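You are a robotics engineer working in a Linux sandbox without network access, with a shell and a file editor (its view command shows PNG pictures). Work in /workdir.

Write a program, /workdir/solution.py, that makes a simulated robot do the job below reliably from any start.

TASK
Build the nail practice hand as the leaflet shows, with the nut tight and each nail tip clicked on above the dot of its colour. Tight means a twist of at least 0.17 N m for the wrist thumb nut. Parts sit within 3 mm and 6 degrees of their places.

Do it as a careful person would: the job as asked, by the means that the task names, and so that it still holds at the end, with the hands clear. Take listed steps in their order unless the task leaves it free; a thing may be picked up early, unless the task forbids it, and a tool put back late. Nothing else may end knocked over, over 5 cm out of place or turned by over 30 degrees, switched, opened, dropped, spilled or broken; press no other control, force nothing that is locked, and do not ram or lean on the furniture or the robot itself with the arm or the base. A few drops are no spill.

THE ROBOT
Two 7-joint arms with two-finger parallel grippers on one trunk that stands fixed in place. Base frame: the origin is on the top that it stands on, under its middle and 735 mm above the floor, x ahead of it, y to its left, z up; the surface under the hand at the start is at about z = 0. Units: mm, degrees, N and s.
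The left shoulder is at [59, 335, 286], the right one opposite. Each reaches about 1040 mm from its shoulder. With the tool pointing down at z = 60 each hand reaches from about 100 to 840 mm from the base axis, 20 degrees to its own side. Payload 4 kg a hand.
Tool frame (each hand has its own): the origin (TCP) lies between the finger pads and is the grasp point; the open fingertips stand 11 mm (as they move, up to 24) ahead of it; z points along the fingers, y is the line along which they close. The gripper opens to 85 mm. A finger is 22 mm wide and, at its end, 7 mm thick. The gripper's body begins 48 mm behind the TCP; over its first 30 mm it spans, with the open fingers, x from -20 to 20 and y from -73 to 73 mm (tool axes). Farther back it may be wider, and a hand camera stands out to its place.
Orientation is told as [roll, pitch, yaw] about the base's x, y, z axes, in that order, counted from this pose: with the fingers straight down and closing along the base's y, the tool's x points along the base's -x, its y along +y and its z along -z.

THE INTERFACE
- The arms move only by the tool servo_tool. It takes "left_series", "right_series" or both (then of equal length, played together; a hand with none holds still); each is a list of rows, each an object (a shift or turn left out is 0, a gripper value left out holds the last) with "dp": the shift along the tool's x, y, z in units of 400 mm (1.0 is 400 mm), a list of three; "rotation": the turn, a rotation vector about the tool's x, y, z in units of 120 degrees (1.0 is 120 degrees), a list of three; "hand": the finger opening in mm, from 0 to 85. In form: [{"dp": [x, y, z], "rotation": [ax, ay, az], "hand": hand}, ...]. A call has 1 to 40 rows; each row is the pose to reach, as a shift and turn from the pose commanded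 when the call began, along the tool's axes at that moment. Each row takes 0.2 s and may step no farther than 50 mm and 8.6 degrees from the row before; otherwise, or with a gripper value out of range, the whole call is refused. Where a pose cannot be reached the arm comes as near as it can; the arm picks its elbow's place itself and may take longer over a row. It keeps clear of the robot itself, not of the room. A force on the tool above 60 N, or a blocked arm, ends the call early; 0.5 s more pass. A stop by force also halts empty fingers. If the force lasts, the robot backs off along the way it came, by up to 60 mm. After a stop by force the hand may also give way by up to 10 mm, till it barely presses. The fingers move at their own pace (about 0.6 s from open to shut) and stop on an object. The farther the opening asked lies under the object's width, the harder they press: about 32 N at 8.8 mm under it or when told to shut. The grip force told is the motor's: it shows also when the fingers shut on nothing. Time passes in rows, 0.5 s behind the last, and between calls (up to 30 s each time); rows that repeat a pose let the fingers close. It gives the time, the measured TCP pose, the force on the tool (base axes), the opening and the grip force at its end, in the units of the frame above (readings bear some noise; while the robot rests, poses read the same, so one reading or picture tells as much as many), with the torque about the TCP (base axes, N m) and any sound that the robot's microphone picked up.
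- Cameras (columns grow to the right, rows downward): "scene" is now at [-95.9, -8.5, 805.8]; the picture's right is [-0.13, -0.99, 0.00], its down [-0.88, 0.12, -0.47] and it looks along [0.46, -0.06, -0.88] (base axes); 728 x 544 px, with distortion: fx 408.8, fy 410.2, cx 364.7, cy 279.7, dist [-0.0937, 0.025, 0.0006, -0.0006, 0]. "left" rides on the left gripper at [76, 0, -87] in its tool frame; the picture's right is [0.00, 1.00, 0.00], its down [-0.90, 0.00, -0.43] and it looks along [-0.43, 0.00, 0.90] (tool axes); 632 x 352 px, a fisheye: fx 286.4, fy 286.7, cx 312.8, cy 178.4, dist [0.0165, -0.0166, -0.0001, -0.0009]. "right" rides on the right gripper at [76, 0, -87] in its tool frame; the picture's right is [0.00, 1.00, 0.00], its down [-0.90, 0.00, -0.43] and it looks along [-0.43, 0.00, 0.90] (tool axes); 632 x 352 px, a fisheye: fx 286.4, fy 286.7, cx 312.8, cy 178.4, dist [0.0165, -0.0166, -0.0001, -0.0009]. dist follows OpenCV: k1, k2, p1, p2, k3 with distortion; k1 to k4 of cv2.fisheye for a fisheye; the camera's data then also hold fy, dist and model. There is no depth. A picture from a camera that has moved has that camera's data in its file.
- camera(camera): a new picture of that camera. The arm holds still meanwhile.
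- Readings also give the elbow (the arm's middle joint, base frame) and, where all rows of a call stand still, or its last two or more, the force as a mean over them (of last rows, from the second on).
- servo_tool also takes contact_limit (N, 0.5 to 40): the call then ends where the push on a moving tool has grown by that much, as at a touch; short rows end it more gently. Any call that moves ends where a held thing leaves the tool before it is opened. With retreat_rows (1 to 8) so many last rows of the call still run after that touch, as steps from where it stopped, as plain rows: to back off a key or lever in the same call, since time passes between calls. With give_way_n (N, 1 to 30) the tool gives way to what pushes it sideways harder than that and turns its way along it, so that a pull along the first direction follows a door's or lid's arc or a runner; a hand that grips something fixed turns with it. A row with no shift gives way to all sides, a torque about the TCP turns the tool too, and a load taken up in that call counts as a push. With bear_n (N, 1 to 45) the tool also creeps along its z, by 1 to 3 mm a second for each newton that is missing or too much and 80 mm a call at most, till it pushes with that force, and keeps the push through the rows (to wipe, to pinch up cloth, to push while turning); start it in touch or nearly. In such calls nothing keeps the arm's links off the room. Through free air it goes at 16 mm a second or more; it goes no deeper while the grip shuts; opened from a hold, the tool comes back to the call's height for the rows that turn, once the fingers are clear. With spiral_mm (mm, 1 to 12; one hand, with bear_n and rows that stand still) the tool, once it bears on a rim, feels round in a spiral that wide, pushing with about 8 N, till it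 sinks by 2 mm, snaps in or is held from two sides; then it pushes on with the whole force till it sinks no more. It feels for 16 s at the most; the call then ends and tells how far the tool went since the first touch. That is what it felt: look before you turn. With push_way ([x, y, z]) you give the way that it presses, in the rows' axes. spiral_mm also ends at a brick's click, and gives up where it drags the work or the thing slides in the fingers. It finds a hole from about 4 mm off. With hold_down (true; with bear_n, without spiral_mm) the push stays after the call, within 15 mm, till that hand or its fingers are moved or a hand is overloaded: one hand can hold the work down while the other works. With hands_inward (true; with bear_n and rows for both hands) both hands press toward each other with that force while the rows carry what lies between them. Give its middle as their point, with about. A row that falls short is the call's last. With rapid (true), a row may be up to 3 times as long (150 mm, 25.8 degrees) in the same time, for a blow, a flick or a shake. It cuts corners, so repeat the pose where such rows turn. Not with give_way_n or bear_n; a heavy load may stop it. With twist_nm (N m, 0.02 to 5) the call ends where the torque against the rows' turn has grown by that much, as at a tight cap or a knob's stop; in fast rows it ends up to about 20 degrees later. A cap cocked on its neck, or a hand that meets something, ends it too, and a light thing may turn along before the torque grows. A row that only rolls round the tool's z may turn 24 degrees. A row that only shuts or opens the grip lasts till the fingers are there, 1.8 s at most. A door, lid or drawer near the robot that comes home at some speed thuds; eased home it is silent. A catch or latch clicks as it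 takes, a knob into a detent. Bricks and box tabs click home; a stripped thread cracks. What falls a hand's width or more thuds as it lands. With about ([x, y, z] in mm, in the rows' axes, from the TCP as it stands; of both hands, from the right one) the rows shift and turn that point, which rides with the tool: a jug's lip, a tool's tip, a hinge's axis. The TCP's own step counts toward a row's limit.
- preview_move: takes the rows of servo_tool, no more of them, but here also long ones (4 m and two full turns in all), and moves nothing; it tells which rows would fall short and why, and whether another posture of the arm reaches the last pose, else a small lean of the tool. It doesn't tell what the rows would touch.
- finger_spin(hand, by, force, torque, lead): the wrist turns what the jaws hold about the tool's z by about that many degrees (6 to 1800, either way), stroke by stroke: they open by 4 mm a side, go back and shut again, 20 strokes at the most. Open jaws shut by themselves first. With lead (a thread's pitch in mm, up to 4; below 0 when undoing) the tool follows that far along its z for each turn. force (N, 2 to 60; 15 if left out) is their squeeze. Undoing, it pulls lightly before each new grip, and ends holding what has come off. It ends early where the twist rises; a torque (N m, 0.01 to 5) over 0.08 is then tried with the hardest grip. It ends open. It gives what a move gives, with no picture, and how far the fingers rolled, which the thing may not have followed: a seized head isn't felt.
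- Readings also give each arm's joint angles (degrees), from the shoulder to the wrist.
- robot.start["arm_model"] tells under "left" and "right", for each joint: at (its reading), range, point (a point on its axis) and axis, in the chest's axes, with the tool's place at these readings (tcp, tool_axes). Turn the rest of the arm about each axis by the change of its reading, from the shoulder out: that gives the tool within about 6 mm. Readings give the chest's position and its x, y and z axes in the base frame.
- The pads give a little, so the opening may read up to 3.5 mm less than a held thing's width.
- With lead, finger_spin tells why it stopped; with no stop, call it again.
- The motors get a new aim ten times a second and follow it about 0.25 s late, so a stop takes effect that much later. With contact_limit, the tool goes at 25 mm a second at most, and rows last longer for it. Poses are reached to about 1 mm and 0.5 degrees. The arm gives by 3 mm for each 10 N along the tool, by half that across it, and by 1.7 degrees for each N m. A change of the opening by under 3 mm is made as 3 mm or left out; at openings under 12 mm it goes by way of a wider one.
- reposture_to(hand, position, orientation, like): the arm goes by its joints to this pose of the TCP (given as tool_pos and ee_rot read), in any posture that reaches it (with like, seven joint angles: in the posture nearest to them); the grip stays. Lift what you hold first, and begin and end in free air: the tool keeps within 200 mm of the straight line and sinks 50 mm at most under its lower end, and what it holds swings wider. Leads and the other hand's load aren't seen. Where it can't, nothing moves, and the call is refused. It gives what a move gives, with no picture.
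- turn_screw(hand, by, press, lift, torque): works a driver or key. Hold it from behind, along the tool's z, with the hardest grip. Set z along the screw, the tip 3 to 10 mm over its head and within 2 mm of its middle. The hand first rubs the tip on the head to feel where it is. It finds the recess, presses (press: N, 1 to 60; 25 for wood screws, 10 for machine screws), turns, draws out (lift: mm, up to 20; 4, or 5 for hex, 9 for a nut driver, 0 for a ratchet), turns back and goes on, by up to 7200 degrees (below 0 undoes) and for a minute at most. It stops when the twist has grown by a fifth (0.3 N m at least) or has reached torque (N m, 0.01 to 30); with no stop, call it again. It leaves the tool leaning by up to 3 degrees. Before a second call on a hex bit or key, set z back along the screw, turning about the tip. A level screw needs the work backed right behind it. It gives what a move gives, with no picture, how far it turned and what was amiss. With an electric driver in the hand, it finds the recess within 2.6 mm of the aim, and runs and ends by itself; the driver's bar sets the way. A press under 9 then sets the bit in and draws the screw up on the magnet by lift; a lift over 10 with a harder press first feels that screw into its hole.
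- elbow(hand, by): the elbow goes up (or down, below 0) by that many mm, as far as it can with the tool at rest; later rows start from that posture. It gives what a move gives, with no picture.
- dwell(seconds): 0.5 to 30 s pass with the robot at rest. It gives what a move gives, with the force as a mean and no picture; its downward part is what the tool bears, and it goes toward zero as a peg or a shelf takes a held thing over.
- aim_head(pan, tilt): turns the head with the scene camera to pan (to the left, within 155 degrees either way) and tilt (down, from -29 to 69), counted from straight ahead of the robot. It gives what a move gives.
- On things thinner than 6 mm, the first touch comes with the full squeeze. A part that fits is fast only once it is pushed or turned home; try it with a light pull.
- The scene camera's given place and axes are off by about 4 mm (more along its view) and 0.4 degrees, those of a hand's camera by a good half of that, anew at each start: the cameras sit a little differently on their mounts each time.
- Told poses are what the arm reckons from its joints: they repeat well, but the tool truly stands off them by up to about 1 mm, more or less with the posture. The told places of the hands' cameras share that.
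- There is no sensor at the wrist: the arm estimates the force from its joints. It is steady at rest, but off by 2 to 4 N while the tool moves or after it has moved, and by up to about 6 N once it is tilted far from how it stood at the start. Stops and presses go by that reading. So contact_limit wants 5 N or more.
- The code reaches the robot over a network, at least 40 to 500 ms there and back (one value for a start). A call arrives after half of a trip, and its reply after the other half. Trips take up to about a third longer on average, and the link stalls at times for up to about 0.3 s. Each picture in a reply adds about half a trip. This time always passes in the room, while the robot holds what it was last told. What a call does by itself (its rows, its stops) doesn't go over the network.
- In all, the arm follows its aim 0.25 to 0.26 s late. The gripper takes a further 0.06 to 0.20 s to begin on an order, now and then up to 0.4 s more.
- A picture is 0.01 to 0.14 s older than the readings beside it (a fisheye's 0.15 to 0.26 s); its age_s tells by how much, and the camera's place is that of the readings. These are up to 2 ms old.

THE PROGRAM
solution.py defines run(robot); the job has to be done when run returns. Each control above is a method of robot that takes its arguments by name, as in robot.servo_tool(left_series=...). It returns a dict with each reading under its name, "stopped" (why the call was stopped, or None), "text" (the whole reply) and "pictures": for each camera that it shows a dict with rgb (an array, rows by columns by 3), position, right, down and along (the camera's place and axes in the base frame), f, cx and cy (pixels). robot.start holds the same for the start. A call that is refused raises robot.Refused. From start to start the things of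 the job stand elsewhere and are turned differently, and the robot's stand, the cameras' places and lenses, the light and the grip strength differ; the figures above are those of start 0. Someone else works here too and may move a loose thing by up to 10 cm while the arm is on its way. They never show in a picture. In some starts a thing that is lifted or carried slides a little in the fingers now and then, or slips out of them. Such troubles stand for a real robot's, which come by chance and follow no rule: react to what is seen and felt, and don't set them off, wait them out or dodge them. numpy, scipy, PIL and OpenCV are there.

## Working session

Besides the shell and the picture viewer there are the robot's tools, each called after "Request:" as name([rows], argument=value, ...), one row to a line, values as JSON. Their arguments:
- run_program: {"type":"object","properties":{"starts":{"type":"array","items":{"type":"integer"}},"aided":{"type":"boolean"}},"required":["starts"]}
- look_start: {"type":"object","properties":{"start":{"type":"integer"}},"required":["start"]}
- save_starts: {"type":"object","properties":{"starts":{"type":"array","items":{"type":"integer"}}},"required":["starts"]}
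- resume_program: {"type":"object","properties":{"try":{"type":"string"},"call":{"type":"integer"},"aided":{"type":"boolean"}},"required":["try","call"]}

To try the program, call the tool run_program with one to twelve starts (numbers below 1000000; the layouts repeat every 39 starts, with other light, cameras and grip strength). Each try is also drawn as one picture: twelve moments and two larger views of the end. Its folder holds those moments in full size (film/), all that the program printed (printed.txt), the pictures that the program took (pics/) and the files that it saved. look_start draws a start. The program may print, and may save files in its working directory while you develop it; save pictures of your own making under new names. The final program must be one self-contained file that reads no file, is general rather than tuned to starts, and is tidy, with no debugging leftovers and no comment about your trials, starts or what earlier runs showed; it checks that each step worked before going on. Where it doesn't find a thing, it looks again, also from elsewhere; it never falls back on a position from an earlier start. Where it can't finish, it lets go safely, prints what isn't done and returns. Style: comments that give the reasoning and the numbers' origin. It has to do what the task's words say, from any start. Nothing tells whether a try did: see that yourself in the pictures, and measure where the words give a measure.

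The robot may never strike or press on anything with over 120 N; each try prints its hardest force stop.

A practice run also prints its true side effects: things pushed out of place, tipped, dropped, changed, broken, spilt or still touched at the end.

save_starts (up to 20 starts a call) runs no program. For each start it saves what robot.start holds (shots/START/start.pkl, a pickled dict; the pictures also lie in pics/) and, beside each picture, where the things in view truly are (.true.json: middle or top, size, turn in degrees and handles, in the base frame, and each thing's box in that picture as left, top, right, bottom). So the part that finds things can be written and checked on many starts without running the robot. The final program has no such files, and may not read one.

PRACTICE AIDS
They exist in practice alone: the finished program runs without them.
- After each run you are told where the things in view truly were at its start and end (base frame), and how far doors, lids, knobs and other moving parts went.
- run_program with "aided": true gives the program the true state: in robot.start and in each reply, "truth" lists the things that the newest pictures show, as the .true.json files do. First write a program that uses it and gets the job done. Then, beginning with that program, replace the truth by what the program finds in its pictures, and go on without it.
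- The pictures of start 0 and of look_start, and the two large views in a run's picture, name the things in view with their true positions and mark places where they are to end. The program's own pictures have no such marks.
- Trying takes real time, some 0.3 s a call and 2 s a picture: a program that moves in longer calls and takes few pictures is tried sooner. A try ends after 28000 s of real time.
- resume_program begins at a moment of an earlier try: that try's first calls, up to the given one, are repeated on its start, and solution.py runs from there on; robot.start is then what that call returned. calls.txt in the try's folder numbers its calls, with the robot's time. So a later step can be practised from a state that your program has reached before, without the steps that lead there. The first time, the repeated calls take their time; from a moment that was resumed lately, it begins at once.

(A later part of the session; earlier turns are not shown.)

```bash
cd /workdir; cat src/40_arm.py
```

```text
# --------------------------------------------------------------------------
# The arms: reach, clearance and moves
# --------------------------------------------------------------------------
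SIDES = {"left": 1, "right": -1}
SHOULDER = np.array([60.0, 330.0, 285.7])  # the left one; these lengths are those of arm_model
UPPER_ARM, FOREARM, WRIST_TO_TCP = 420.8, 314.3, 309.5
JOINT_RANGE = np.array([175, 126, 175, 145, 175, 117, 175])
# Shoulder to wrist: the elbow's stops allow 243 to 735 mm; the rest is room for corrections.
NEAREST, FARTHEST = 256.0, 724.0
SWIVELS = np.arange(-45.0, 61.0, 7.5)  # of the elbow round the shoulder-wrist line, outward from on top
CAMERA_ON_TOOL = np.array([76.0, 0.0, -87.0])
JAW_WIDTH, JAW_THICK, WIDE_OPEN = 22.0, 7.0, 85.0
SIDE_LIMIT = 790.0  # no part of an arm goes farther sideways: a wall may stand at the table's end
FURNITURE_TOP = 330.0  # a counter beside the table, with what stands on it


def fingertip_reach(opening):
    """How far the fingertips stand ahead of the TCP (measured by touching the table)."""
    return np.interp(opening, [0, 15, 25, 40, 60, 74, 85], [24.0, 24.0, 23.6, 22.3, 18.5, 14.6, 10.6])


def jaw_points(opening):
    """Points all over the lower parts of both jaws."""
    tip = fingertip_reach(opening)
    return np.array([(x, side * (opening / 2 + depth * (JAW_THICK + 0.15 * up + 0.8 * max(up - 39, 0))), tip - up)
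                     for x in np.linspace(-JAW_WIDTH / 2, JAW_WIDTH / 2, 7) for side in (1, -1)
                     for depth in (0, 0.5, 1) for up in (0, 4, 9, 15, 22, 30, 39, 48, 57)])


def gripper_balls(opening):
    """Balls (x, y, z, radius) that cover the gripper behind its pads, its cameras and the wrist."""
    y = opening / 2 + 10
    return np.array([(0, y, -15, 17), (0, -y, -15, 17), (0, 50, -58, 25), (0, -50, -58, 25),
                     (0, 46, -90, 24), (0, -46, -90, 24), (0, 0, -100, 42), (-38, 0, -140, 26),
                     (82, 0, -105, 27), (65, 25, -155, 35), (65, -25, -155, 35),
                     (0, 0, -170, 50), (0, 0, -235, 50), (0, 0, -300, 52)], float)


def shoulder_of(side):
    return SHOULDER * (1, SIDES[side], 1)


def wrist_of(tool):
    return tool.p - WRIST_TO_TCP * tool.R[:, 2]


def balls_gap(first, second):
    return (cdist(first[:, :3], second[:, :3]) - first[:, 3:] - second[:, 3]).min()


def best_posture(side, tool):
    """(discomfort, joint angles, elbow) of the easiest posture for a tool pose, or None.

    The links' small sideways offsets are left out, which is good to a degree or two.
    """
    sign, shoulder, wrist = SIDES[side], shoulder_of(side), wrist_of(tool)
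    span = np.linalg.norm(wrist - shoulder)
    if not NEAREST <= span <= FARTHEST:
        return None
    axis = (wrist - shoulder) / span
    along = (UPPER_ARM ** 2 - FOREARM ** 2 + span ** 2) / (2 * span)
    # An upper arm that passes the vertical leaves the shoulder's joints half a turn round.
    outward = np.degrees(np.arccos(axis[2]) - np.arccos(along / UPPER_ARM))
    if outward < 4:
        return None
    top = UP - axis[2] * axis
    top /= np.linalg.norm(top) + 1e-9
    swivel = np.radians(SWIVELS)[:, None]
    elbows = shoulder + along * axis + np.sqrt(UPPER_ARM ** 2 - along ** 2) * (
        np.cos(swivel) * top + np.sin(swivel) * sign * np.cross(top, axis))
    # Each pair of joints points the next link; the later links are then told in that link's axes.
    links = np.stack([elbows - shoulder, wrist - elbows, np.tile(tool.R[:, 2], (len(elbows), 1)),
                      np.tile(-tool.R[:, 0], (len(elbows), 1))])
    joints = []
    for k in range(3):
        x, y, z = links[..., 0], links[..., 1], links[..., 2]
        swing, bend = np.arctan2(y[k], x[k]), np.arctan2(np.hypot(x[k], y[k]), z[k])
        if k == 2:  # a nearly straight wrist bends the other way rather than swing half round
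            other_way = (np.abs(swing) > np.pi / 2) & (bend < np.radians(45))
            swing, bend = np.where(other_way, swing - np.sign(swing) * np.pi, swing), np.where(other_way, -bend, bend)
        x, y = np.cos(swing) * x + np.sin(swing) * y, np.cos(swing) * y - np.sin(swing) * x
        links = np.stack([np.cos(bend) * x - np.sin(bend) * z, y, np.cos(bend) * z + np.sin(bend) * x], -1)
        joints += [swing * (sign if k else -sign), bend]
    joints.append(sign * np.arctan2(links[3, :, 1], links[3, :, 0]))
    joints = np.degrees(joints).T
    room = JOINT_RANGE - np.abs(joints)
    cost = (np.abs(SWIVELS - 12) / 15 + np.maximum(25 - room[:, [0, 2, 4, 6]], 0).sum(1) / 5
            + np.maximum(10 - room[:, 5], 0) / 2 + np.maximum(15 - np.abs(joints[:, 5]), 0) / 8)
    cost[room[:, [0, 1, 2, 4, 5, 6]].min(1) < 4] = np.inf
    k = np.argmin(cost)
    if np.isinf(cost[k]):
        return None
    return cost[k] + (max(span - 690, 0) + max(290 - span, 0)) / 10 + max(14 - outward, 0) / 4, joints[k], elbows[k]


class Arm:
    """One arm.

    Rows count from the commanded pose, which is never told, and each move ends some 0.25 mm off it
    at random. So `aim` keeps a reckoning of it that leans on the readings only bit by bit.
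    """

    def __init__(self, cell, side):
        self.cell, self.robot, self.side = cell, cell.robot, side
        self.aim = self.pose
        self.mount = np.zeros(6)  # the hand camera's true place and turn against the told ones
        self.calibrated, self.held, self.grip = False, None, 0.0

    def reading(self, name):
        return np.array(self.cell.readings[f"{self.side}_{name}"], float)

    @property
    def pose(self):
        turn = Rotation.from_euler("xyz", self.reading("ee_rot"), degrees=True).as_matrix()
        return Pose(self.reading("tool_pos"), turn @ FINGERS_DOWN)

    @property
    def force(self):
        return self.reading("contact_force")

    @property
    def opening(self):
        return float(self.reading("opening"))

    def bulk(self, tool, elbow, opening):
        """Balls (x, y, z, radius) that cover the hand and then the arm's two long links."""
        hand, wrist, shoulder = gripper_balls(opening), wrist_of(tool), shoulder_of(self.side)
        links = [wrist + (elbow - wrist) * k / 4 for k in (1, 2, 3, 4)]
        links += [elbow + (shoulder - elbow) * k / 5 for k in (1, 2, 3)]
        return np.c_[np.vstack([tool.out(hand[:, :3]), links]), np.r_[hand[:, 3], [52.0] * len(links)]]

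    def discomfort(self, tool, opening=WIDE_OPEN, margin=8.0, beside=None):
        """How awkward a pose is; infinite where it is out of reach, or too near a thing or the balls `beside`."""
        posture = best_posture(self.side, tool)
        if posture is None:
            return np.inf
        balls, shoulder = self.bulk(tool, posture[2], opening), shoulder_of(self.side)
        hand = balls[:-7]
        gap = min((self.cell.distance_to_obstacles(balls[:, :3], self.side) - balls[:, 3]).min(),
                  (post_distance(hand[:, :3], shoulder[:2], 52.0, shoulder[2] + 50) - hand[:, 3]).min())
        if beside is not None:
            gap = min(gap, balls_gap(balls, beside))
        return np.inf if gap < margin else posture[0] + max(30 - gap, 0) / 10

    def rows(self, poses, opening=None):
        steps = [self.aim.inverse() * pose for pose in poses]
        return [{"dp": list(step.p / 400.0), **({} if opening is None else {"hand": float(opening)}),
                 "rotation": list(Rotation.from_matrix(step.R).as_rotvec(degrees=True) / 120.0)} for step in steps]

    def follow(self, poses, opening=None, pressing=False, **options):
        """Go through the poses, one row each. Gives the reason for a stop, or None."""
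        stopped = self.cell.call("servo_tool", **{f"{self.side}_series": self.rows(poses, opening)}, **options)["stopped"]
        off = poses[-1].step_to(self.pose)
        if stopped or "bear_n" in options or "give_way_n" in options:
            self.aim = self.pose
        elif pressing:  # the arm gives way, so the reading says nothing of the aim
            self.aim = poses[-1]
        else:
            fell_short = np.linalg.norm(off[:3]) > 2.5 or np.linalg.norm(off[3:]) > 1.5
            self.aim = poses[-1].nudged(off if fell_short else 0.35 * off)
        return stopped

    def line(self, goal, step=40.0, rest=0, **options):
        """A straight move in rows of at most `step` mm and 7 degrees, then `rest` rows of standing still."""
        return self.follow(between(self.aim, goal, step, most=40 - rest) + [goal] * rest, **options)

    def command(self, name, **arguments):
        """Any other control that moves this arm."""
        reply = self.cell.call(name, hand=self.side, **arguments)
        self.aim = self.pose
        return reply

    def set_jaws(self, opening):
        if abs(self.opening - opening) > 1.5:
            self.follow([self.aim] * 3, opening=opening, pressing=True)

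    def check_grip(self):
        if self.opening < self.grip - 3:
            raise Trouble(f"the {self.held.kind} has slipped out of the jaws")

    def hanging(self, tool, opening):
        """How far the jaws, or what they hold, reach under the TCP."""
        lowest = tool.out(jaw_points(opening))[:, 2].min()
        if self.held:
            lowest = min(lowest, (tool * self.held.pose).out(points_of(self.held.kind))[:, 2].min())
        return tool.p[2] - lowest

    def route(self, goal, opening):
        """Rows to the goal that lead up, across and down again, as low as is safe; None if there are none."""
        start, posture = self.aim, best_posture(self.side, goal)
        if posture is None:
            return None
        shoulder = shoulder_of(self.side)
        (heading0, lean0), (heading1, lean1) = heading_and_lean(start), heading_and_lean(goal)
        wrist0, wrist1 = wrist_of(start) - shoulder, wrist_of(goal) - shoulder
        swing = wrap(bearing(wrist1) - bearing(wrist0))
        # The last joint can't turn right round, so it decides which way the hand turns.
        turn = swing - SIDES[self.side] * (posture[1][6] - self.reading("joint angles")[6])
        turn += wrap(heading1 - heading0 - turn)
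        count = int(max(np.linalg.norm(goal.p - start.p) / 30, abs(turn) / 6.5 + abs(lean1 - lean0) / 6.5)) + 1
        radii = np.linalg.norm(wrist0[:2]), np.linalg.norm(wrist1[:2])
        hanging = max(self.hanging(tool, width) for tool in (start, goal) for width in (opening, self.opening))
        other = self.cell.other_than(self)
        beside = other.bulk(other.pose, other.reading("elbow"), other.opening)
        for lift, arc, bulge in itertools.product((0, 20, 40, 60, 90, 130, 190, 260), (False, True), (0, 60, -60, 150)):
            if bulge and not arc:
                continue
            floor = min(start.p[2], goal.p[2]) + lift
            z0, z1 = max(start.p[2], floor), max(goal.p[2], floor)
            across = []
            for s in np.linspace(0, 1, count + 1):
                pose = tool_pose(start.p + s * (goal.p - start.p), heading0 + s * turn, lean0 + s * (lean1 - lean0))
                if arc:  # the wrist circles round the shoulder, which keeps it within reach
                    radius = radii[0] + s * (radii[1] - radii[0]) + bulge * np.sin(np.pi * s)
                    pose.p = shoulder + radius * toward(bearing(wrist0) + s * swing) + WRIST_TO_TCP * pose.R[:, 2]
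                pose.p[2] = z0 + s * (z1 - z0)
                across.append(pose)
            if self.cell.passes_over(across, hanging) and all(
                    np.isfinite(self.discomfort(pose, opening, 5.0, beside)) for pose in across[1:]):
                corners = [start] + across + [goal]
                return [row for a, b in zip(corners, corners[1:]) if np.abs(a.step_to(b)).max() > 0.01
                        for row in between(a, b, 40.0, 8.0)]
        return None

    def travel(self, goal, opening=None):
        """Go anywhere."""
        rows = self.route(goal, self.opening if opening is None else opening)
        if rows is not None:
            for k in range(0, len(rows), 20):
                stopped = self.follow(rows[k:k + 20], opening=opening)
                if stopped:
                    raise Trouble(f"the {self.side} arm was stopped on its way: {stopped}")
                if np.linalg.norm(self.pose.p - rows[k:k + 20][-1].p) > 8:
                    break
        way = self.pose.step_to(goal)
        cramped = (JOINT_RANGE - np.abs(self.reading("joint angles")))[[0, 2, 4, 5, 6]].min() < 4
        if cramped or np.linalg.norm(way[:3]) > 8 or np.linalg.norm(way[3:]) > 3:
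            self.swing_to(goal)
            if opening is not None:
                self.set_jaws(opening)
        elif np.linalg.norm(way[:3]) > 2 or np.linalg.norm(way[3:]) > 1:
            self.line(goal)
        self.raise_elbow()

    def raise_elbow(self):
        """The elbow drifts round the shoulder-wrist line as the hand turns; bring it back on top."""
        shoulder = shoulder_of(self.side)
        axis = wrist_of(self.pose) - shoulder
        axis /= np.linalg.norm(axis)
        out = self.reading("elbow") - shoulder
        out -= (out @ axis) * axis
        highest = np.linalg.norm(out) * np.hypot(axis[0], axis[1])
        if out[2] < np.cos(np.radians(50)) * highest:
            goal = self.aim
            print("elbow", self.side, self.reading("joint angles"))  # DEV
            self.command("elbow", by=0.95 * highest - out[2])
            print("  ->", self.reading("joint angles"))  # DEV
            self.line(goal)

    def swing_to(self, goal):
        """Change the posture by the joints, high enough that the tool's dip of 50 mm meets nothing."""
        print("swing", self.side, self.pose.p, goal.p, self.reading("joint angles"))  # DEV
        self.line(self.pose.raised(max(170 - self.pose.p[2], 0)))
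        above = goal.raised(max(170 - goal.p[2], 0))
        posture = best_posture(self.side, above) or best_posture(self.side, goal)
        angles = Rotation.from_matrix(goal.R @ FINGERS_DOWN).as_euler("xyz", degrees=True)
        like = {} if posture is None else {"like": list(posture[1])}
        self.command("reposture_to", position=list(above.p), orientation=list(angles), **like)
        self.line(goal)
        if np.linalg.norm(self.pose.p - goal.p) > 8:
            raise Trouble(f"the {self.side} arm can't get to {goal.p.round()}")

    def park(self):
        """Stand high, out to its own side: clear of the other arm and of the head's view."""
        outward = 30.0 * SIDES[self.side]
        place = shoulder_of(self.side) + 450 * toward(outward)
        goal = tool_pose((place[0], place[1], 430.0), outward - 90.0 * SIDES[self.side])
        if np.linalg.norm(self.pose.p - goal.p) > 20:
            self.travel(goal)
```

```bash
cd /workdir; cat src/50_cell.py src/55_look.py
```

```text
# --------------------------------------------------------------------------
# What is known about the table
# --------------------------------------------------------------------------
class Cell:
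    def __init__(self, robot):
        self.robot, self.readings = robot, robot.start
        self.arms = [Arm(self, side) for side in SIDES]
        self.leaflet = self.rest = self.bounds = None
        self.trays, self.loose, self.built = [], [], []
        self.mirages = []  # sightings at which the jaws closed on nothing
        self.last_seen = {}  # where each kind of part went missing
        self.snaps = 0

    def call(self, name, **arguments):
        try:
            self.readings = getattr(self.robot, name)(**arguments)
        except self.robot.Refused as refusal:
            raise Trouble(f"{name} was refused: {refusal}") from None
        self.snaps += bool(re.search("heard:.*snap", self.readings["text"]))
        return self.readings

    def forget(self, part):
        self.loose.remove(part)
        self.last_seen[part.kind] = part.pose.p

    def other_than(self, arm):
        return self.arms[arm is self.arms[0]]

    def things(self, but=None):
        """(pose, solids) of all that lies on the table."""
        things = [(tray.pose, SHAPES["rim"]) for tray in self.trays]
        things += [(part.pose, SHAPES[part.kind]) for part in self.loose if part is not but]
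        things += [(self.rest * part.pose, SHAPES[part.kind]) for part in self.built if part is not but]
        return things if but == "rest" else things + [(self.rest, SHAPES["rest"])]

    def ground(self, point):
        if outside(self.rest, REST_SIZE, point) < 0:
            return REST_TOP
        return TRAY_FLOOR if any(outside(tray.pose, TRAY_SIZE, point) < 0 for tray in self.trays) else 0.0

    def mark_bounds(self):
        """Furniture stands round the table. The room near the kit and the shoulders is known to be free."""
        slabs = [self.rest] + [tray.pose for tray in self.trays]
        corners = [pose.out(prism(oblong(0, 0, *TRAY_SIZE)[::5], 0, 0)) for pose in slabs]
        spots = [circle(*p, 220, 8) for p in np.vstack(corners + [part.pose.p for part in self.loose])]
        spots += [circle(*shoulder_of(side), 90, 8) for side in SIDES]
        self.bounds = ConvexHull(np.vstack(spots)[:, :2]).equations

    def beyond_bounds(self, points):
        return (points[..., :2] @ self.bounds[:, :2].T + self.bounds[:, 2]).max(-1)

    def distance_to_obstacles(self, points, side):
        """For the arm's bulk: table, walls, the head's mast, the other arm's post, leaflet and furniture."""
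        distances = [points[:, 2] + 8, SIDE_LIMIT - np.abs(points[:, 1]), post_distance(points, (0, 0), 53, 62),
                     box_distance(points, (-60, -28, 60), (79, 28, 114)),
                     box_distance(points, (-150, -25, 100), (15, 25, 900)),
                     post_distance(points, shoulder_of(side)[:2] * (1, -1), 75, 760)]
        if self.leaflet is not None:
            distances.append(SHAPES["leaflet"][0].distance(self.leaflet.into(points)))
        if self.bounds is not None:
            distances.append(np.maximum(-self.beyond_bounds(points), points[:, 2] - FURNITURE_TOP))
        return np.min(distances, 0)

    def passes_over(self, poses, hanging):
        """Whether jaws and load, which reach `hanging` mm under the TCP, clear the parts and the rest's stud."""
        places = np.array([pose.p for pose in poses])
        tops = STUD_TOP if self.rest is None else np.where(
            outside(self.rest, REST_SIZE, places) < 90, STUD_TOP, TRAY_FLOOR + PEG_TOP)
        return np.all(places[:, 2] - hanging > tops + 5)

    def gap(self, points, but=None):
        """The least distance of the points from anything on the table, up to 10 mm."""
        least = 10.0
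        for pose, solids in self.things(but):
            local = pose.into(points)
            low, high = local.min(0) - least, local.max(0) + least
            for solid in solids:
                if solid.planes is not None and (solid.low < high).all() and (solid.high > low).all():
                    least = min(least, solid.distance(local).min())
        return least

    def photo(self, arm):
        data = self.robot.camera(camera=arm.side)["pictures"][arm.side]
        blinds = [(each.pose, jaw_solids(each.opening)) for each in self.arms]
        blinds += [(self.leaflet, SHAPES["leaflet"]), (flat(0, 0, 0), SHAPES["robot"])]
        return Picture(data, arm.mount, blinds + ([(arm.pose * arm.held.pose, SHAPES[arm.held.kind])] if arm.held else []))

    def two_views(self, arm, hover, points, opening=None):
        """Pictures from straight above the points and then from `hover`: together they also tell heights."""
        heading, middle = toward(heading_and_lean(hover)[0]), points.mean(0)
        over = middle + heading * max(((points - middle) @ heading).max() - 18, 0)  # the picture ends soon on that side
        pictures = []
        for share, lift in itertools.product((1.0, 0.5), (0, 35)):
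            above = hover.shifted(share * (over - hover.out(CAMERA_ON_TOOL)) * (1, 1, 0)).raised(lift)
            hanging = arm.hanging(above, opening or arm.opening)
            if self.passes_over([above], hanging) and np.isfinite(arm.discomfort(above, opening or arm.opening)):
                self.go(arm, above, opening)
                pictures.append(self.photo(arm))
                break
        self.go(arm, hover, opening)
        return pictures + [self.photo(arm)]

    def masked(self, pictures, point, but):
        """The pictures without what the things round the point hide."""
        near = [(pose, solids) for pose, solids in self.things(but) if np.linalg.norm(pose.p - point) < 260]
        return [picture.behind(near) for picture in pictures]

    def measure(self, pictures, part, guess, spread, reach, **options):
        return fit(self.masked(pictures, guess.p, part), SHAPES[part.kind], guess, spread, reach, **options)

    def go(self, arm, tool, opening=None):
        """Travel, with the other arm out of the way, and come to rest."""
        self.other_than(arm).park()
        arm.travel(tool, opening)
        arm.line(tool, rest=1)

    def viewpoint(self, arm, point, distance, headings):
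        """(cost, tool pose) that shows the point from as straight above as the arm manages."""
        best = np.inf, None
        for heading, slant, off_tool in itertools.product(headings, (0, 15, -15, 30, 45, 55), (12, 25)):
            # The line of sight slants out from the vertical, and lies `off_tool` degrees off the tool's z.
            tool = tool_pose((0, 0, 0), heading, slant + off_tool)
            sight = np.sin(np.radians(slant)) * toward(heading) - np.cos(np.radians(slant)) * UP
            tool = tool.shifted(point - distance * sight - tool.out(CAMERA_ON_TOOL))
            cost = abs(slant) / 5 + abs(wrap(heading - heading_and_lean(arm.aim)[0])) / 120
            if cost < best[0] and self.passes_over([tool], arm.hanging(tool, WIDE_OPEN) + 10):
                best = min(best, (cost + arm.discomfort(tool), tool), key=lambda pair: pair[0])
        return best

    def look_at(self, point, distance):
        """A picture of the point by the arm that gets there more easily; None if neither does."""
        views = [(arm, *self.viewpoint(arm, point, distance, range(0, 360, 30))) for arm in self.arms]
        arm, _, tool = min(views, key=lambda view: view[1] + np.linalg.norm(view[0].pose.p - point) / 250)
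        if tool is None:
            return None
        self.go(arm, tool, WIDE_OPEN)
        return self.photo(arm)

    def check_rest(self, pictures):
        """Measure the rest. A view that shows little of it only confirms its place."""
        pictures = self.masked(pictures, self.rest.p, "rest")
        found = fit(pictures, SHAPES["rest"], self.rest, level_spread(3, 1.0, 1.5), reach=5)
        if found.match < 0.75:
            found = best_of([found, fit_near(pictures, SHAPES["rest"], self.rest)])
        print("  rest", show(found.pose), f"{found.match:.2f} {found.seen:.2f}", tru("practice hand rest", self.rest.p))  # DEV
        if found.match < 0.5:
            raise Trouble("the rest is not where it was")
        if found.match > 0.75 or differ(found.pose, self.rest, 5, 2):
            self.rest = levelled(found.pose, 0)
        return found


# --------------------------------------------------------------------------
# Looking round: the head's camera finds the large things, the hands' cameras the parts
# --------------------------------------------------------------------------
HEAD_AIMS = [(25, 58), (-25, 58), (0, 45), (0, 66)]  # pan and tilt, where the first picture doesn't do


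def scene_pictures(cell):
    yield Picture(cell.robot.camera(camera="scene")["pictures"]["scene"])
    if cell.rest is None:  # the arms hid other things when they stood at their start
        yield Picture(cell.robot.start["pictures"]["scene"])
    for pan, tilt in HEAD_AIMS:
        cell.call("aim_head", pan=pan, tilt=tilt)
        yield Picture(cell.robot.camera(camera="scene")["pictures"]["scene"])


def survey(cell):
    """Find leaflet, rest and trays, with the arms standing aside."""
    for arm in cell.arms:
        arm.park()
    built = [Solid(seat.pose.out(solid.points), solid.tint, solid.weight)
             for seat in cell.built if seat.kind not in TIPS for solid in SHAPES[seat.kind]]
    leaflet, best = (0.0, None), {}
    for picture in scene_pictures(cell):
        leaflet = max(leaflet, find_leaflet(picture), key=lambda found: found[0])
        picture = picture.behind([(leaflet[1], SHAPES["leaflet"])] * (leaflet[0] > 0.8))
        rest = best_of([find_rest(picture, SHAPES["rest"] + built), *best.get("rest", [])])
        best = {kind: [best_of([found, *best.get(kind, [])])]
                for kind, found in {"rest": rest, **find_trays(picture, rest.pose)}.items()}
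        print("survey", round(leaflet[0], 2), {k: (show(v[0].pose), round(v[0].match, 2)) for k, v in best.items()})  # DEV
        # Wrong finds score under 0.7 for the leaflet and about 0.5 for the others.
        if leaflet[0] > 0.8 and rest.match > 0.7 and all(found.match > 0.58 for found, in best.values()):
            break
    if leaflet[0] < 0.6 or min(found.match for found, in best.values()) < 0.45:
        raise Trouble("the leaflet, the rest or a tray is not to be seen")
    cell.leaflet, rough = leaflet[1], {kind: levelled(found.pose, 0) for kind, (found,) in best.items()}
    rest = rough.pop("rest")
    # This camera is good to 20 mm only, so what the hands' cameras have measured stands unless it has moved.
    if cell.rest is None or differ(cell.rest, rest, 22, 5):
        cell.rest = rest
    known = {tray.kind: tray for tray in cell.trays if not differ(tray.pose, rough[tray.kind], 30, 180)}
    cell.trays = [known.get(kind, Part(kind, pose, score=0.0)) for kind, pose in rough.items()]
    cell.mark_bounds()


def calibrate(cell, arm):
    """Find how a hand camera sits: the rest has to come out at one place from all round. Gives the pictures."""
    outward, views = bearing(cell.rest.p - shoulder_of(arm.side)), []
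    for turn in (-110, -40, 40, 110):
        headings = outward + turn + np.array([0, -15, 15])
        tool = cell.viewpoint(arm, cell.rest.out((0, -25, REST_TOP)), 215, headings)[1]
        if tool is not None:
            cell.go(arm, tool, WIDE_OPEN)
            views.append(cell.check_rest([cell.photo(arm)]))
    sets = [found.edges[0] for found in views if not differ(found.pose, cell.rest, 12, 2)]
    if len(sets) < 2:
        raise Trouble(f"too few views of the rest to calibrate the {arm.side} camera")
    # The plate's edge is blurred by its shadow, so the dots count more.
    weights = np.concatenate([edges.weights * np.where(edges.pieces == 0, 0.3, 1) for edges in sets])

    def rest_at(x):
        return cell.rest.nudged(np.r_[x[6:8], 0, 0, 0, x[8]])

    def misses(x):  # the mounts are off by about 2 mm and 0.2 degrees, and each posture by 0.4 mm
        found = []
        for edges, shift in zip(sets, x[9:].reshape(-1, 3)):
            edges.picture.remount(x[:6])
            found.append(edges.misses(rest_at(x).shifted(shift)))
        return np.r_[np.concatenate(found) * np.sqrt(weights) / 0.5, x[:3] / 2, x[3:6] / 0.2, x[9:] / 0.4]

    x = least_squares(misses, np.zeros(9 + 3 * len(sets)), loss="soft_l1", x_scale=0.1).x
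    arm.mount, cell.rest = x[:6], rest_at(x)
    print("mount", arm.side, len(sets), x[:9].round(2))  # DEV
    return [edges.picture for edges in sets]


def read_dots(cell, pictures):
    """The kind of tip for each digit. Each colour is there once, which settles red against pink."""
    gaps = []
    for *_, dot in DIGITS:
        points = cell.rest.out(circle(*dot, REST_TOP, 1.8, 8))
        colours = [picture.colours(picture.pixels(points)[None])[0] for picture in pictures
                   if picture.behind([(cell.rest, SHAPES["rest"])]).shows(points, margin=0.5).all()]
        if not colours:
            raise Trouble("a dot on the rest is not to be seen")
        gaps.append(colour_gaps(np.median(np.vstack(colours), 0)))
    print("dots", [{k: round(float(v), 1) for k, v in g.items() if v < 2} for g in gaps])  # DEV
    return min(itertools.permutations(TIPS), key=lambda kinds: sum(gap[kind] ** 2 for gap, kind in zip(gaps, kinds)))


def take_stock(cell, picture, but=None):
    """Bring the trays and the list of loose parts up to date with a hand camera's picture."""
    for tray in cell.trays:  # its score is how much of its outline the best view so far has matched
        if in_good_view(picture, tray.pose.out(footprint(tray.kind))).mean() > max(tray.score, 0.3):
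            found = fit_near([picture], SHAPES[tray.kind], tray.pose)
            print("  tray", tray.kind, show(found.pose), f"{found.match:.2f} {found.seen:.2f}", tru("palm parts tray" if tray.kind[:4] == "gree" else "finger parts tray", tray.pose.p))  # DEV
            if found.match > 0.55 and found.match * found.seen > tray.score:
                tray.pose, tray.score = levelled(found.pose, 0), found.match * found.seen
    picture = picture.behind([(cell.rest, SHAPES["rest"][1:])]
                             + [(cell.rest * seat.pose, SHAPES[seat.kind]) for seat in cell.built])
    kinds = Counter(KIT) - Counter(seat.kind for seat in cell.built)
    seen = [part for part in find_parts(picture, cell.ground, kinds) if cell.beyond_bounds(part.pose.p) < 0
            and not any(mirage.kind == part.kind and covers(mirage, part.pose.p) for mirage in cell.mirages)]
    others = [part for part in cell.loose if part is not but]
    # A part is gone where the picture would surely show it; where it is seen anew, the new sighting counts.
    unseen = [part for part in others if not in_good_view(picture, part.pose.out(footprint(part.kind)), 300).all()]
    cell.last_seen.update({part.kind: part.pose.p for part in others})
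    cell.loose = apart([but] * (but is not None) + sorted(seen + unseen, key=lambda part: -part.score - 0.1 * (part in seen)))
    cell.mark_bounds()
    print("  stock", [(part.kind, part.pose.p[:2].round().tolist(), round(float(part.score), 2)) for part in seen], "dropped", [part.kind for part in others if not any(q.kind == part.kind for q in cell.loose)])  # DEV


def search(cell, kinds, distances):
    """Look over the table until parts of all these kinds are known, from each distance in turn.

    It begins where a part was seen last, or else at the tray that it belongs in.
    """
    grid = np.array([(x, y, 0.0) for x in range(0, 1100, 30) for y in range(-600, 800, 30)])
    grid = grid[(cell.beyond_bounds(grid) < -40) & (SHAPES["leaflet"][0].distance(cell.leaflet.into(grid + UP)) > 10)
                & np.all([solid.distance(grid + UP) > 10 for solid in SHAPES["robot"]], 0)]
    for distance in distances:
        unseen = grid
        while len(unseen):
            missing = list(Counter(kinds) - Counter(part.kind for part in cell.loose))
            if not missing:
                return
            tray = cell.trays[missing[0] not in ("palm", "back", "nut")]
            centre = cell.last_seen.get(missing[0], tray.pose.p)
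            nearest = unseen[np.argmin(np.linalg.norm(unseen - centre, axis=1))]
            near = np.linalg.norm(unseen - nearest, axis=1) < 0.35 * distance
            print("search", missing, distance, unseen[near].mean(0), len(unseen))  # DEV
            picture = cell.look_at(unseen[near].mean(0), distance)
            done = np.linalg.norm(unseen - nearest, axis=1) < (1 if picture else 0.35 * distance)
            if picture:
                take_stock(cell, picture)
                # A point counts as seen with room for a part round it.
                room = circle(0, 0, 0, 15 + np.ptp(points_of(missing[0])[:, 1]) / 4, 4)
                done |= np.all([in_good_view(picture, unseen + shift, 1.35 * distance) for shift in room], 0)
            unseen = unseen[~done]
```

```bash
cd /workdir; cat src/60_grips.py src/65_plan.py
```

```text
# --------------------------------------------------------------------------
# Ways to hold the parts: pinched, pressed from above to slide them, or clamped between both hands
# --------------------------------------------------------------------------
@dataclass(eq=False)
class Hold:
    arm: Arm
    tool: Pose  # in the part's frame
    width: float  # between the jaws
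    cost: float
    mounts: bool = True  # else it is good only for setting the part down elsewhere


@dataclass
class Pinch:
    spot: tuple  # between the jaws, in the part's frame
    across: float  # direction in which the jaws close
    width: float
    low: float  # the jaws touch from this height over the part's underside ...
    high: float  # ... up to this one
    lean: float  # the most that the tool may lean
    cost: float = 0.0

    def tool(self, heading, lean):
        """The tool in the part's frame, with the touching piece of the pads centred on the spot."""
        tool = tool_pose((0, 0, 0), self.across + heading, lean)
        pad = tool.out([(x, 0, fingertip_reach(self.width) - z) for x in range(-11, 12, 2) for z in range(0, 30, 2)])
        rise = self.low - pad[:, 2].min()
        middle = pad[pad[:, 2] + rise <= self.high].mean(0)
        return tool.shifted((self.spot[0] - middle[0], self.spot[1] - middle[1], rise))


def waist_of(kind):
    """Where a finger is highest and has room for the jaws: between the palm and the cradle."""
    return 0.0, ring_of(kind)[1] - 0.45 * FINGER_SIZES[kind][0]


# The higher pinches clear a tray's rim. The back has none: it is wider than the jaws open,
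# and they squeeze it out where it tapers.
PINCHES = {
    "palm": [Pinch((-10.4, -16.0), 0, 75.5, LEDGE + 2, BLOCK_TOP, 30)],  # the block, in front of the thumb's peg
    "back": [],
    "nut": [Pinch((0, 0), across, 24.5, low, 14.0, 60, low - 3) for across in range(0, 180, 30) for low in (3.0, 6.5)],
    **{kind: [Pinch(waist_of(kind), 0, width, 3.0, 13.0, 40), Pinch(waist_of(kind), 0, width, 6.5, 13.0, 20, 4)]
       for kind, (_, width) in FINGER_SIZES.items()},
    **{kind: [Pinch((0, 1.0), 0, 14.3, 0.7, 5.0, 40)] for kind in TIPS},
}
# Spot on the top, opening of the jaws (wide apart they also turn the part), most lean.
PRESSES = {
    "palm": ((-10, 12, BLOCK_TOP), 40.0, 60), "back": ((0, -3, BACK_TOP), 60.0, 60), "nut": ((0, 0, 14.0), 0.0, 60),
    **{kind: ((*waist_of(kind), 16.0), 0.0, 40) for kind in FINGER_SIZES},
    **{kind: ((0, 0, 8.0), 0.0, 40) for kind in TIPS},
}
# Direction, and offset from the middle, of the lines along which the back has opposite sides within 10 degrees.
CLAMP_LINES = [(0, 0), (170, 0), (160, 0), (110, -3), (100, 0), (90, 3), (80, 6), (70, 8), (60, 12)]
CLAMP_OPENING = 16.0
# (lean toward the back, roll along its edge): with more, a jaw's corner would ride over the 12 mm edge.
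CLAMP_SLANTS = [(lean, side * roll) for lean, rolls in ((0, (8, 14, 20)), (5, (14,)), (10, (8,)), (15, (4,)))
                for roll in rolls for side in (1, -1)] + [(0, 0), (10, 0), (20, 0)]
LEANS = (0, 10, -10, 20, -20, 30, -30, 40, 50, 58)


def pinches(cell, kind):
    """The nut is spun about the tool's own axis, and a tip pushed straight home: a leaning hold won't mount them."""
    most = 0 if kind == "nut" else 20 if kind in TIPS else 90
    return [Hold(arm, pinch.tool(heading, lean), pinch.width, pinch.cost + abs(lean) / 5, abs(lean) <= most)
            for pinch in PINCHES[kind] for heading in (90, -90) for lean in LEANS if abs(lean) <= pinch.lean
            for arm in cell.arms]


def presses(cell, kind):
    spot, opening, most = PRESSES[kind]
    holds = []
    for heading, lean in itertools.product(range(0, 360, 15), [lean for lean in LEANS if abs(lean) <= most]):
        tool = tool_pose((0, 0, 0), heading, lean)
        jaws = tool.out(jaw_points(opening))
        touch = jaws[jaws[:, 2] < jaws[:, 2].min() + 0.1].mean(0)
        holds += [Hold(arm, tool.shifted(spot - touch), opening, abs(lean) / 5) for arm in cell.arms]
    return holds


def clamps(arm, direction, offset):
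    """Holds on one edge of the back: both jaws of a hand touch it with their sides, like a V block."""
    sides, out = ConvexHull(HAND_OUTLINE).equations, toward(direction)
    ahead = sides[sides[:, :2] @ out[:2] > 1e-6]
    starts = [(0, -3, 0) + (offset + way * (CLAMP_OPENING + JAW_THICK) / 2) * toward(direction + 90) for way in (-1, 1)]
    ends = np.array([p - out * np.max((ahead[:, :2] @ p[:2] + ahead[:, 2]) / (ahead[:, :2] @ out[:2])) for p in starts])
    normal, holds = bearing(ends[1] - ends[0]) - 90, []
    for (lean, roll), camera_in in itertools.product(CLAMP_SLANTS, (True, False)):
        tool = tool_pose((0, 0, 0), normal + 180, lean) if camera_in else tool_pose((0, 0, 0), normal, -lean)
        tool = tool.nudged(np.r_[0, 0, 0, roll * toward(normal)])
        jaws = tool.out(jaw_points(CLAMP_OPENING))
        touch = tool.out((-JAW_WIDTH / 2 * (-1) ** camera_in, 0, fingertip_reach(CLAMP_OPENING)))
        shift = (ends.mean(0) - touch) * (1, 1, 0) + (1.0 - jaws[:, 2].min()) * UP
        holds.append(Hold(arm, tool.shifted(shift), CLAMP_OPENING, lean / 10 + abs(roll) / 4, camera_in))
    return holds


def jaw_gap(cell, part, tool, width, play):
    """Between other things and the jaws, from `play` wider than their hold to closed on it."""
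    return cell.gap(tool.out(np.vstack([jaw_points(min(width + play, WIDE_OPEN)), jaw_points(width)])), but=part)


def usable(cell, part, pose, holds, play=6.0, margin=1.0):
    """The holds that an arm can take or leave with the part at this pose, easiest first."""
    found = []
    for hold in holds:
        tool, opening = pose * hold.tool, min(hold.width + 2 * play, WIDE_OPEN)
        cost = hold.arm.discomfort(tool, opening)
        if np.isfinite(cost):
            cost = max(cost, hold.arm.discomfort(tool.raised(45), opening))
        if np.isfinite(cost) and jaw_gap(cell, part, tool, hold.width, play) > margin:
            found.append(replace(hold, cost=hold.cost + cost))
    return sorted(found, key=lambda hold: hold.cost)


# --------------------------------------------------------------------------
# Planning: how a part gets to its seat, and where it has to lie first if it can't go straight there
# --------------------------------------------------------------------------
CARRY_HEIGHT = STUD_TOP + 8  # of a part's underside over the rest
SPARE = 4.0  # more margin asked of a place that a part is moved to, since it won't get there exactly


@dataclass
class Move:
    how: str  # "mount", "carry" or "slide"
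    part: Part
    holds: list
    goal: Pose = None


def effort(start, goal):
    """Of moving a part about, in the units of an arm's discomfort."""
    return np.linalg.norm(goal.p - start.p) / 30 + abs(wrap(goal.yaw - start.yaw)) / 20


def cheapest(start, poses, cost_of, enough=12):
    """The best of the `enough` nearest poses that have a finite cost, or None."""
    costs = ((effort(start, pose) + cost_of(pose), pose) for pose in sorted(poses, key=lambda p: effort(start, p)))
    found = itertools.islice((pair for pair in costs if np.isfinite(pair[0])), enough)
    return min(found, key=lambda pair: pair[0], default=(np.inf, None))[1]


def carry_poses(start, seat):
    """Of the back, from where it lies to over its seat."""
    lifted, over = (pose.raised(CARRY_HEIGHT - pose.p[2]) for pose in (start, seat))
    return [lifted] + between(lifted, over, 40.0)


def clamp_pairs(cell, part, seat):
    """(lead, mate) for all the ways that both hands fit round the back on its seat. The lead's camera is over it."""
    balls, pairs = gripper_balls(CLAMP_OPENING), []
    for (direction, offset), arms in itertools.product(CLAMP_LINES, (cell.arms, cell.arms[::-1])):
        ends = clamps(arms[0], direction, offset), clamps(arms[1], direction + 180, -offset)
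        ends = [[(hold, np.c_[hold.tool.out(balls[:, :3]), balls[:, 3]])
                 for hold in usable(cell, part, seat.raised(6), holds, play=0)] for holds in ends]
        pairs += [(a, b) if a.mounts else (b, a) for (a, a_balls), (b, b_balls) in itertools.product(*ends)
                  if (a.mounts or b.mounts) and balls_gap(a_balls, b_balls) > 8]
    return pairs


def both_reach(pose, lead, mate):
    tool = pose * mate.tool
    if np.isinf(mate.arm.discomfort(tool, mate.width)):
        return False
    beside = mate.arm.bulk(tool, best_posture(mate.arm.side, tool)[2], mate.width)
    return np.isfinite(lead.arm.discomfort(pose * lead.tool, lead.width, beside=beside))


class Errand:
    """The ways to bring one loose part to its seat (a pose in the rest's frame)."""

    def __init__(self, cell, part, seat):
        self.cell, self.part, self.seat, self.outline = cell, part, cell.rest * seat, footprint(part.kind)
        self.pinches = pinches(cell, part.kind)
        self.mounting = usable(cell, part, self.seat, [hold for hold in self.pinches if hold.mounts], margin=0.3)
        self.pairs = clamp_pairs(cell, part, self.seat) if part.kind == "back" else []
        self.wrists = np.array([[wrist_of(hold.tool) for hold in pair] for pair in self.pairs])
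        self.shoulders = np.array([[shoulder_of(hold.arm.side) for hold in pair] for pair in self.pairs])
        self.pair_costs = np.array([lead.cost + mate.cost for lead, mate in self.pairs])

    def next_move(self, margin):
        """What to do next, with the jaws `margin` clear of other things; None if there is no way."""
        holds = self.direct(self.part.pose, margin)[1]
        if holds:
            return Move("mount", self.part, holds)
        return self.stopover(margin) or self.slide(margin + SPARE) or self.slide(margin + 1)

    def direct(self, pose, margin):
        """(cost, holds) for taking the part from this pose straight to its seat."""
        if self.pairs:
            return self.two_handed(pose, margin)
        holds = usable(self.cell, self.part, pose, self.mounting, margin=margin)[:1]
        return (holds[0].cost if holds else np.inf), holds

    def two_handed(self, pose, margin):
        spans = np.linalg.norm(pose.out(self.wrists) - self.shoulders, axis=-1).max(1)
        costs = np.where(spans < FARTHEST - 2 * margin, self.pair_costs + np.maximum(spans - 680, 0) / 6, np.inf)
        fits = functools.cache(lambda hold: usable(self.cell, self.part, pose, [hold], 0, margin + 3))
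        ready = (k for k in np.argsort(costs)[:np.isfinite(costs).sum()] if all(map(fits, self.pairs[k])))
        for k in itertools.islice(ready, 40):
            if all(both_reach(step, *self.pairs[k]) for step in [pose, self.seat] + carry_poses(pose, self.seat)):
                return costs[k], list(self.pairs[k])
        return np.inf, []

    def room(self, pose):
        return self.cell.gap(pose.out(self.outline), but=self.part)

    def stopover(self, margin, away_from=None):
        """Set the part down in a tray so that it can go straight on from there."""
        cell, part = self.cell, self.part
        holds = usable(cell, part, part.pose, self.pinches, margin=margin)[:8]

        def holds_at(pose):
            return usable(cell, part, pose, holds, play=12, margin=margin + SPARE)

        def cost_of(pose):
            found = self.room(pose) > 6 and holds_at(pose)
            return found[0].cost + self.direct(pose, margin + SPARE)[0] if found else np.inf

        spots = [tray.pose * flat(x, y, TRAY_FLOOR, yaw) for tray in cell.trays
                 for x in range(-90, 91, 30) for y in range(-75, 76, 30) for yaw in range(0, 360, 30)]
        spots = [spot for spot in spots if away_from is None or np.linalg.norm(spot.p - away_from) > 280]
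        goal = holds and cheapest(part.pose, spots, cost_of, enough=40)
        return Move("carry", part, holds_at(goal)[:1], goal) if goal else None

    def slide(self, margin):
        """Slide the part in a straight line toward the nearest pose that it can be taken from."""
        cell, part, start, large = self.cell, self.part, self.part.pose, self.part.kind in ("palm", "back")
        least = min(self.room(start) - 0.5, 3.0)

        def cost_of(pose):
            if cell.ground(pose.p) != cell.ground(start.p) or self.room(pose) < 3:
                return np.inf
            if large:
                cost = self.direct(pose, margin)[0]
            else:  # a stopover can follow
                cost = min((hold.cost for hold in usable(cell, part, pose, self.pinches, 10, margin)), default=np.inf)
            free = np.isfinite(cost) and all(self.room(step) > least for step in between(start, pose, 8.0, 6.0))
            return cost if free else np.inf

        shifts, turns = (range(-208, 209, 13), range(-150, 151, 15)) if large else (range(-60, 61, 6), [0])
        goal = cheapest(start, [start.nudged(np.array([x, y, 0, 0, 0, turn]))
                                for x in shifts for y in shifts for turn in turns if x or y or turn], cost_of)
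        if goal is None:
            return None
        # No one press may reach all the way; then take the one that gets farthest.
        holds, move = usable(cell, part, start, presses(cell, part.kind), play=0, margin=0.5), None
        steps = between(start, goal, 10.0, 5.0)
        for step in steps:
            holds = [replace(hold, cost=hold.cost + cost / len(steps)) for hold in holds
                     if np.isfinite(cost := hold.arm.discomfort(step * hold.tool, hold.width))]
            if holds:
                move = Move("slide", part, [min(holds, key=lambda hold: hold.cost)], step)
        return move
```

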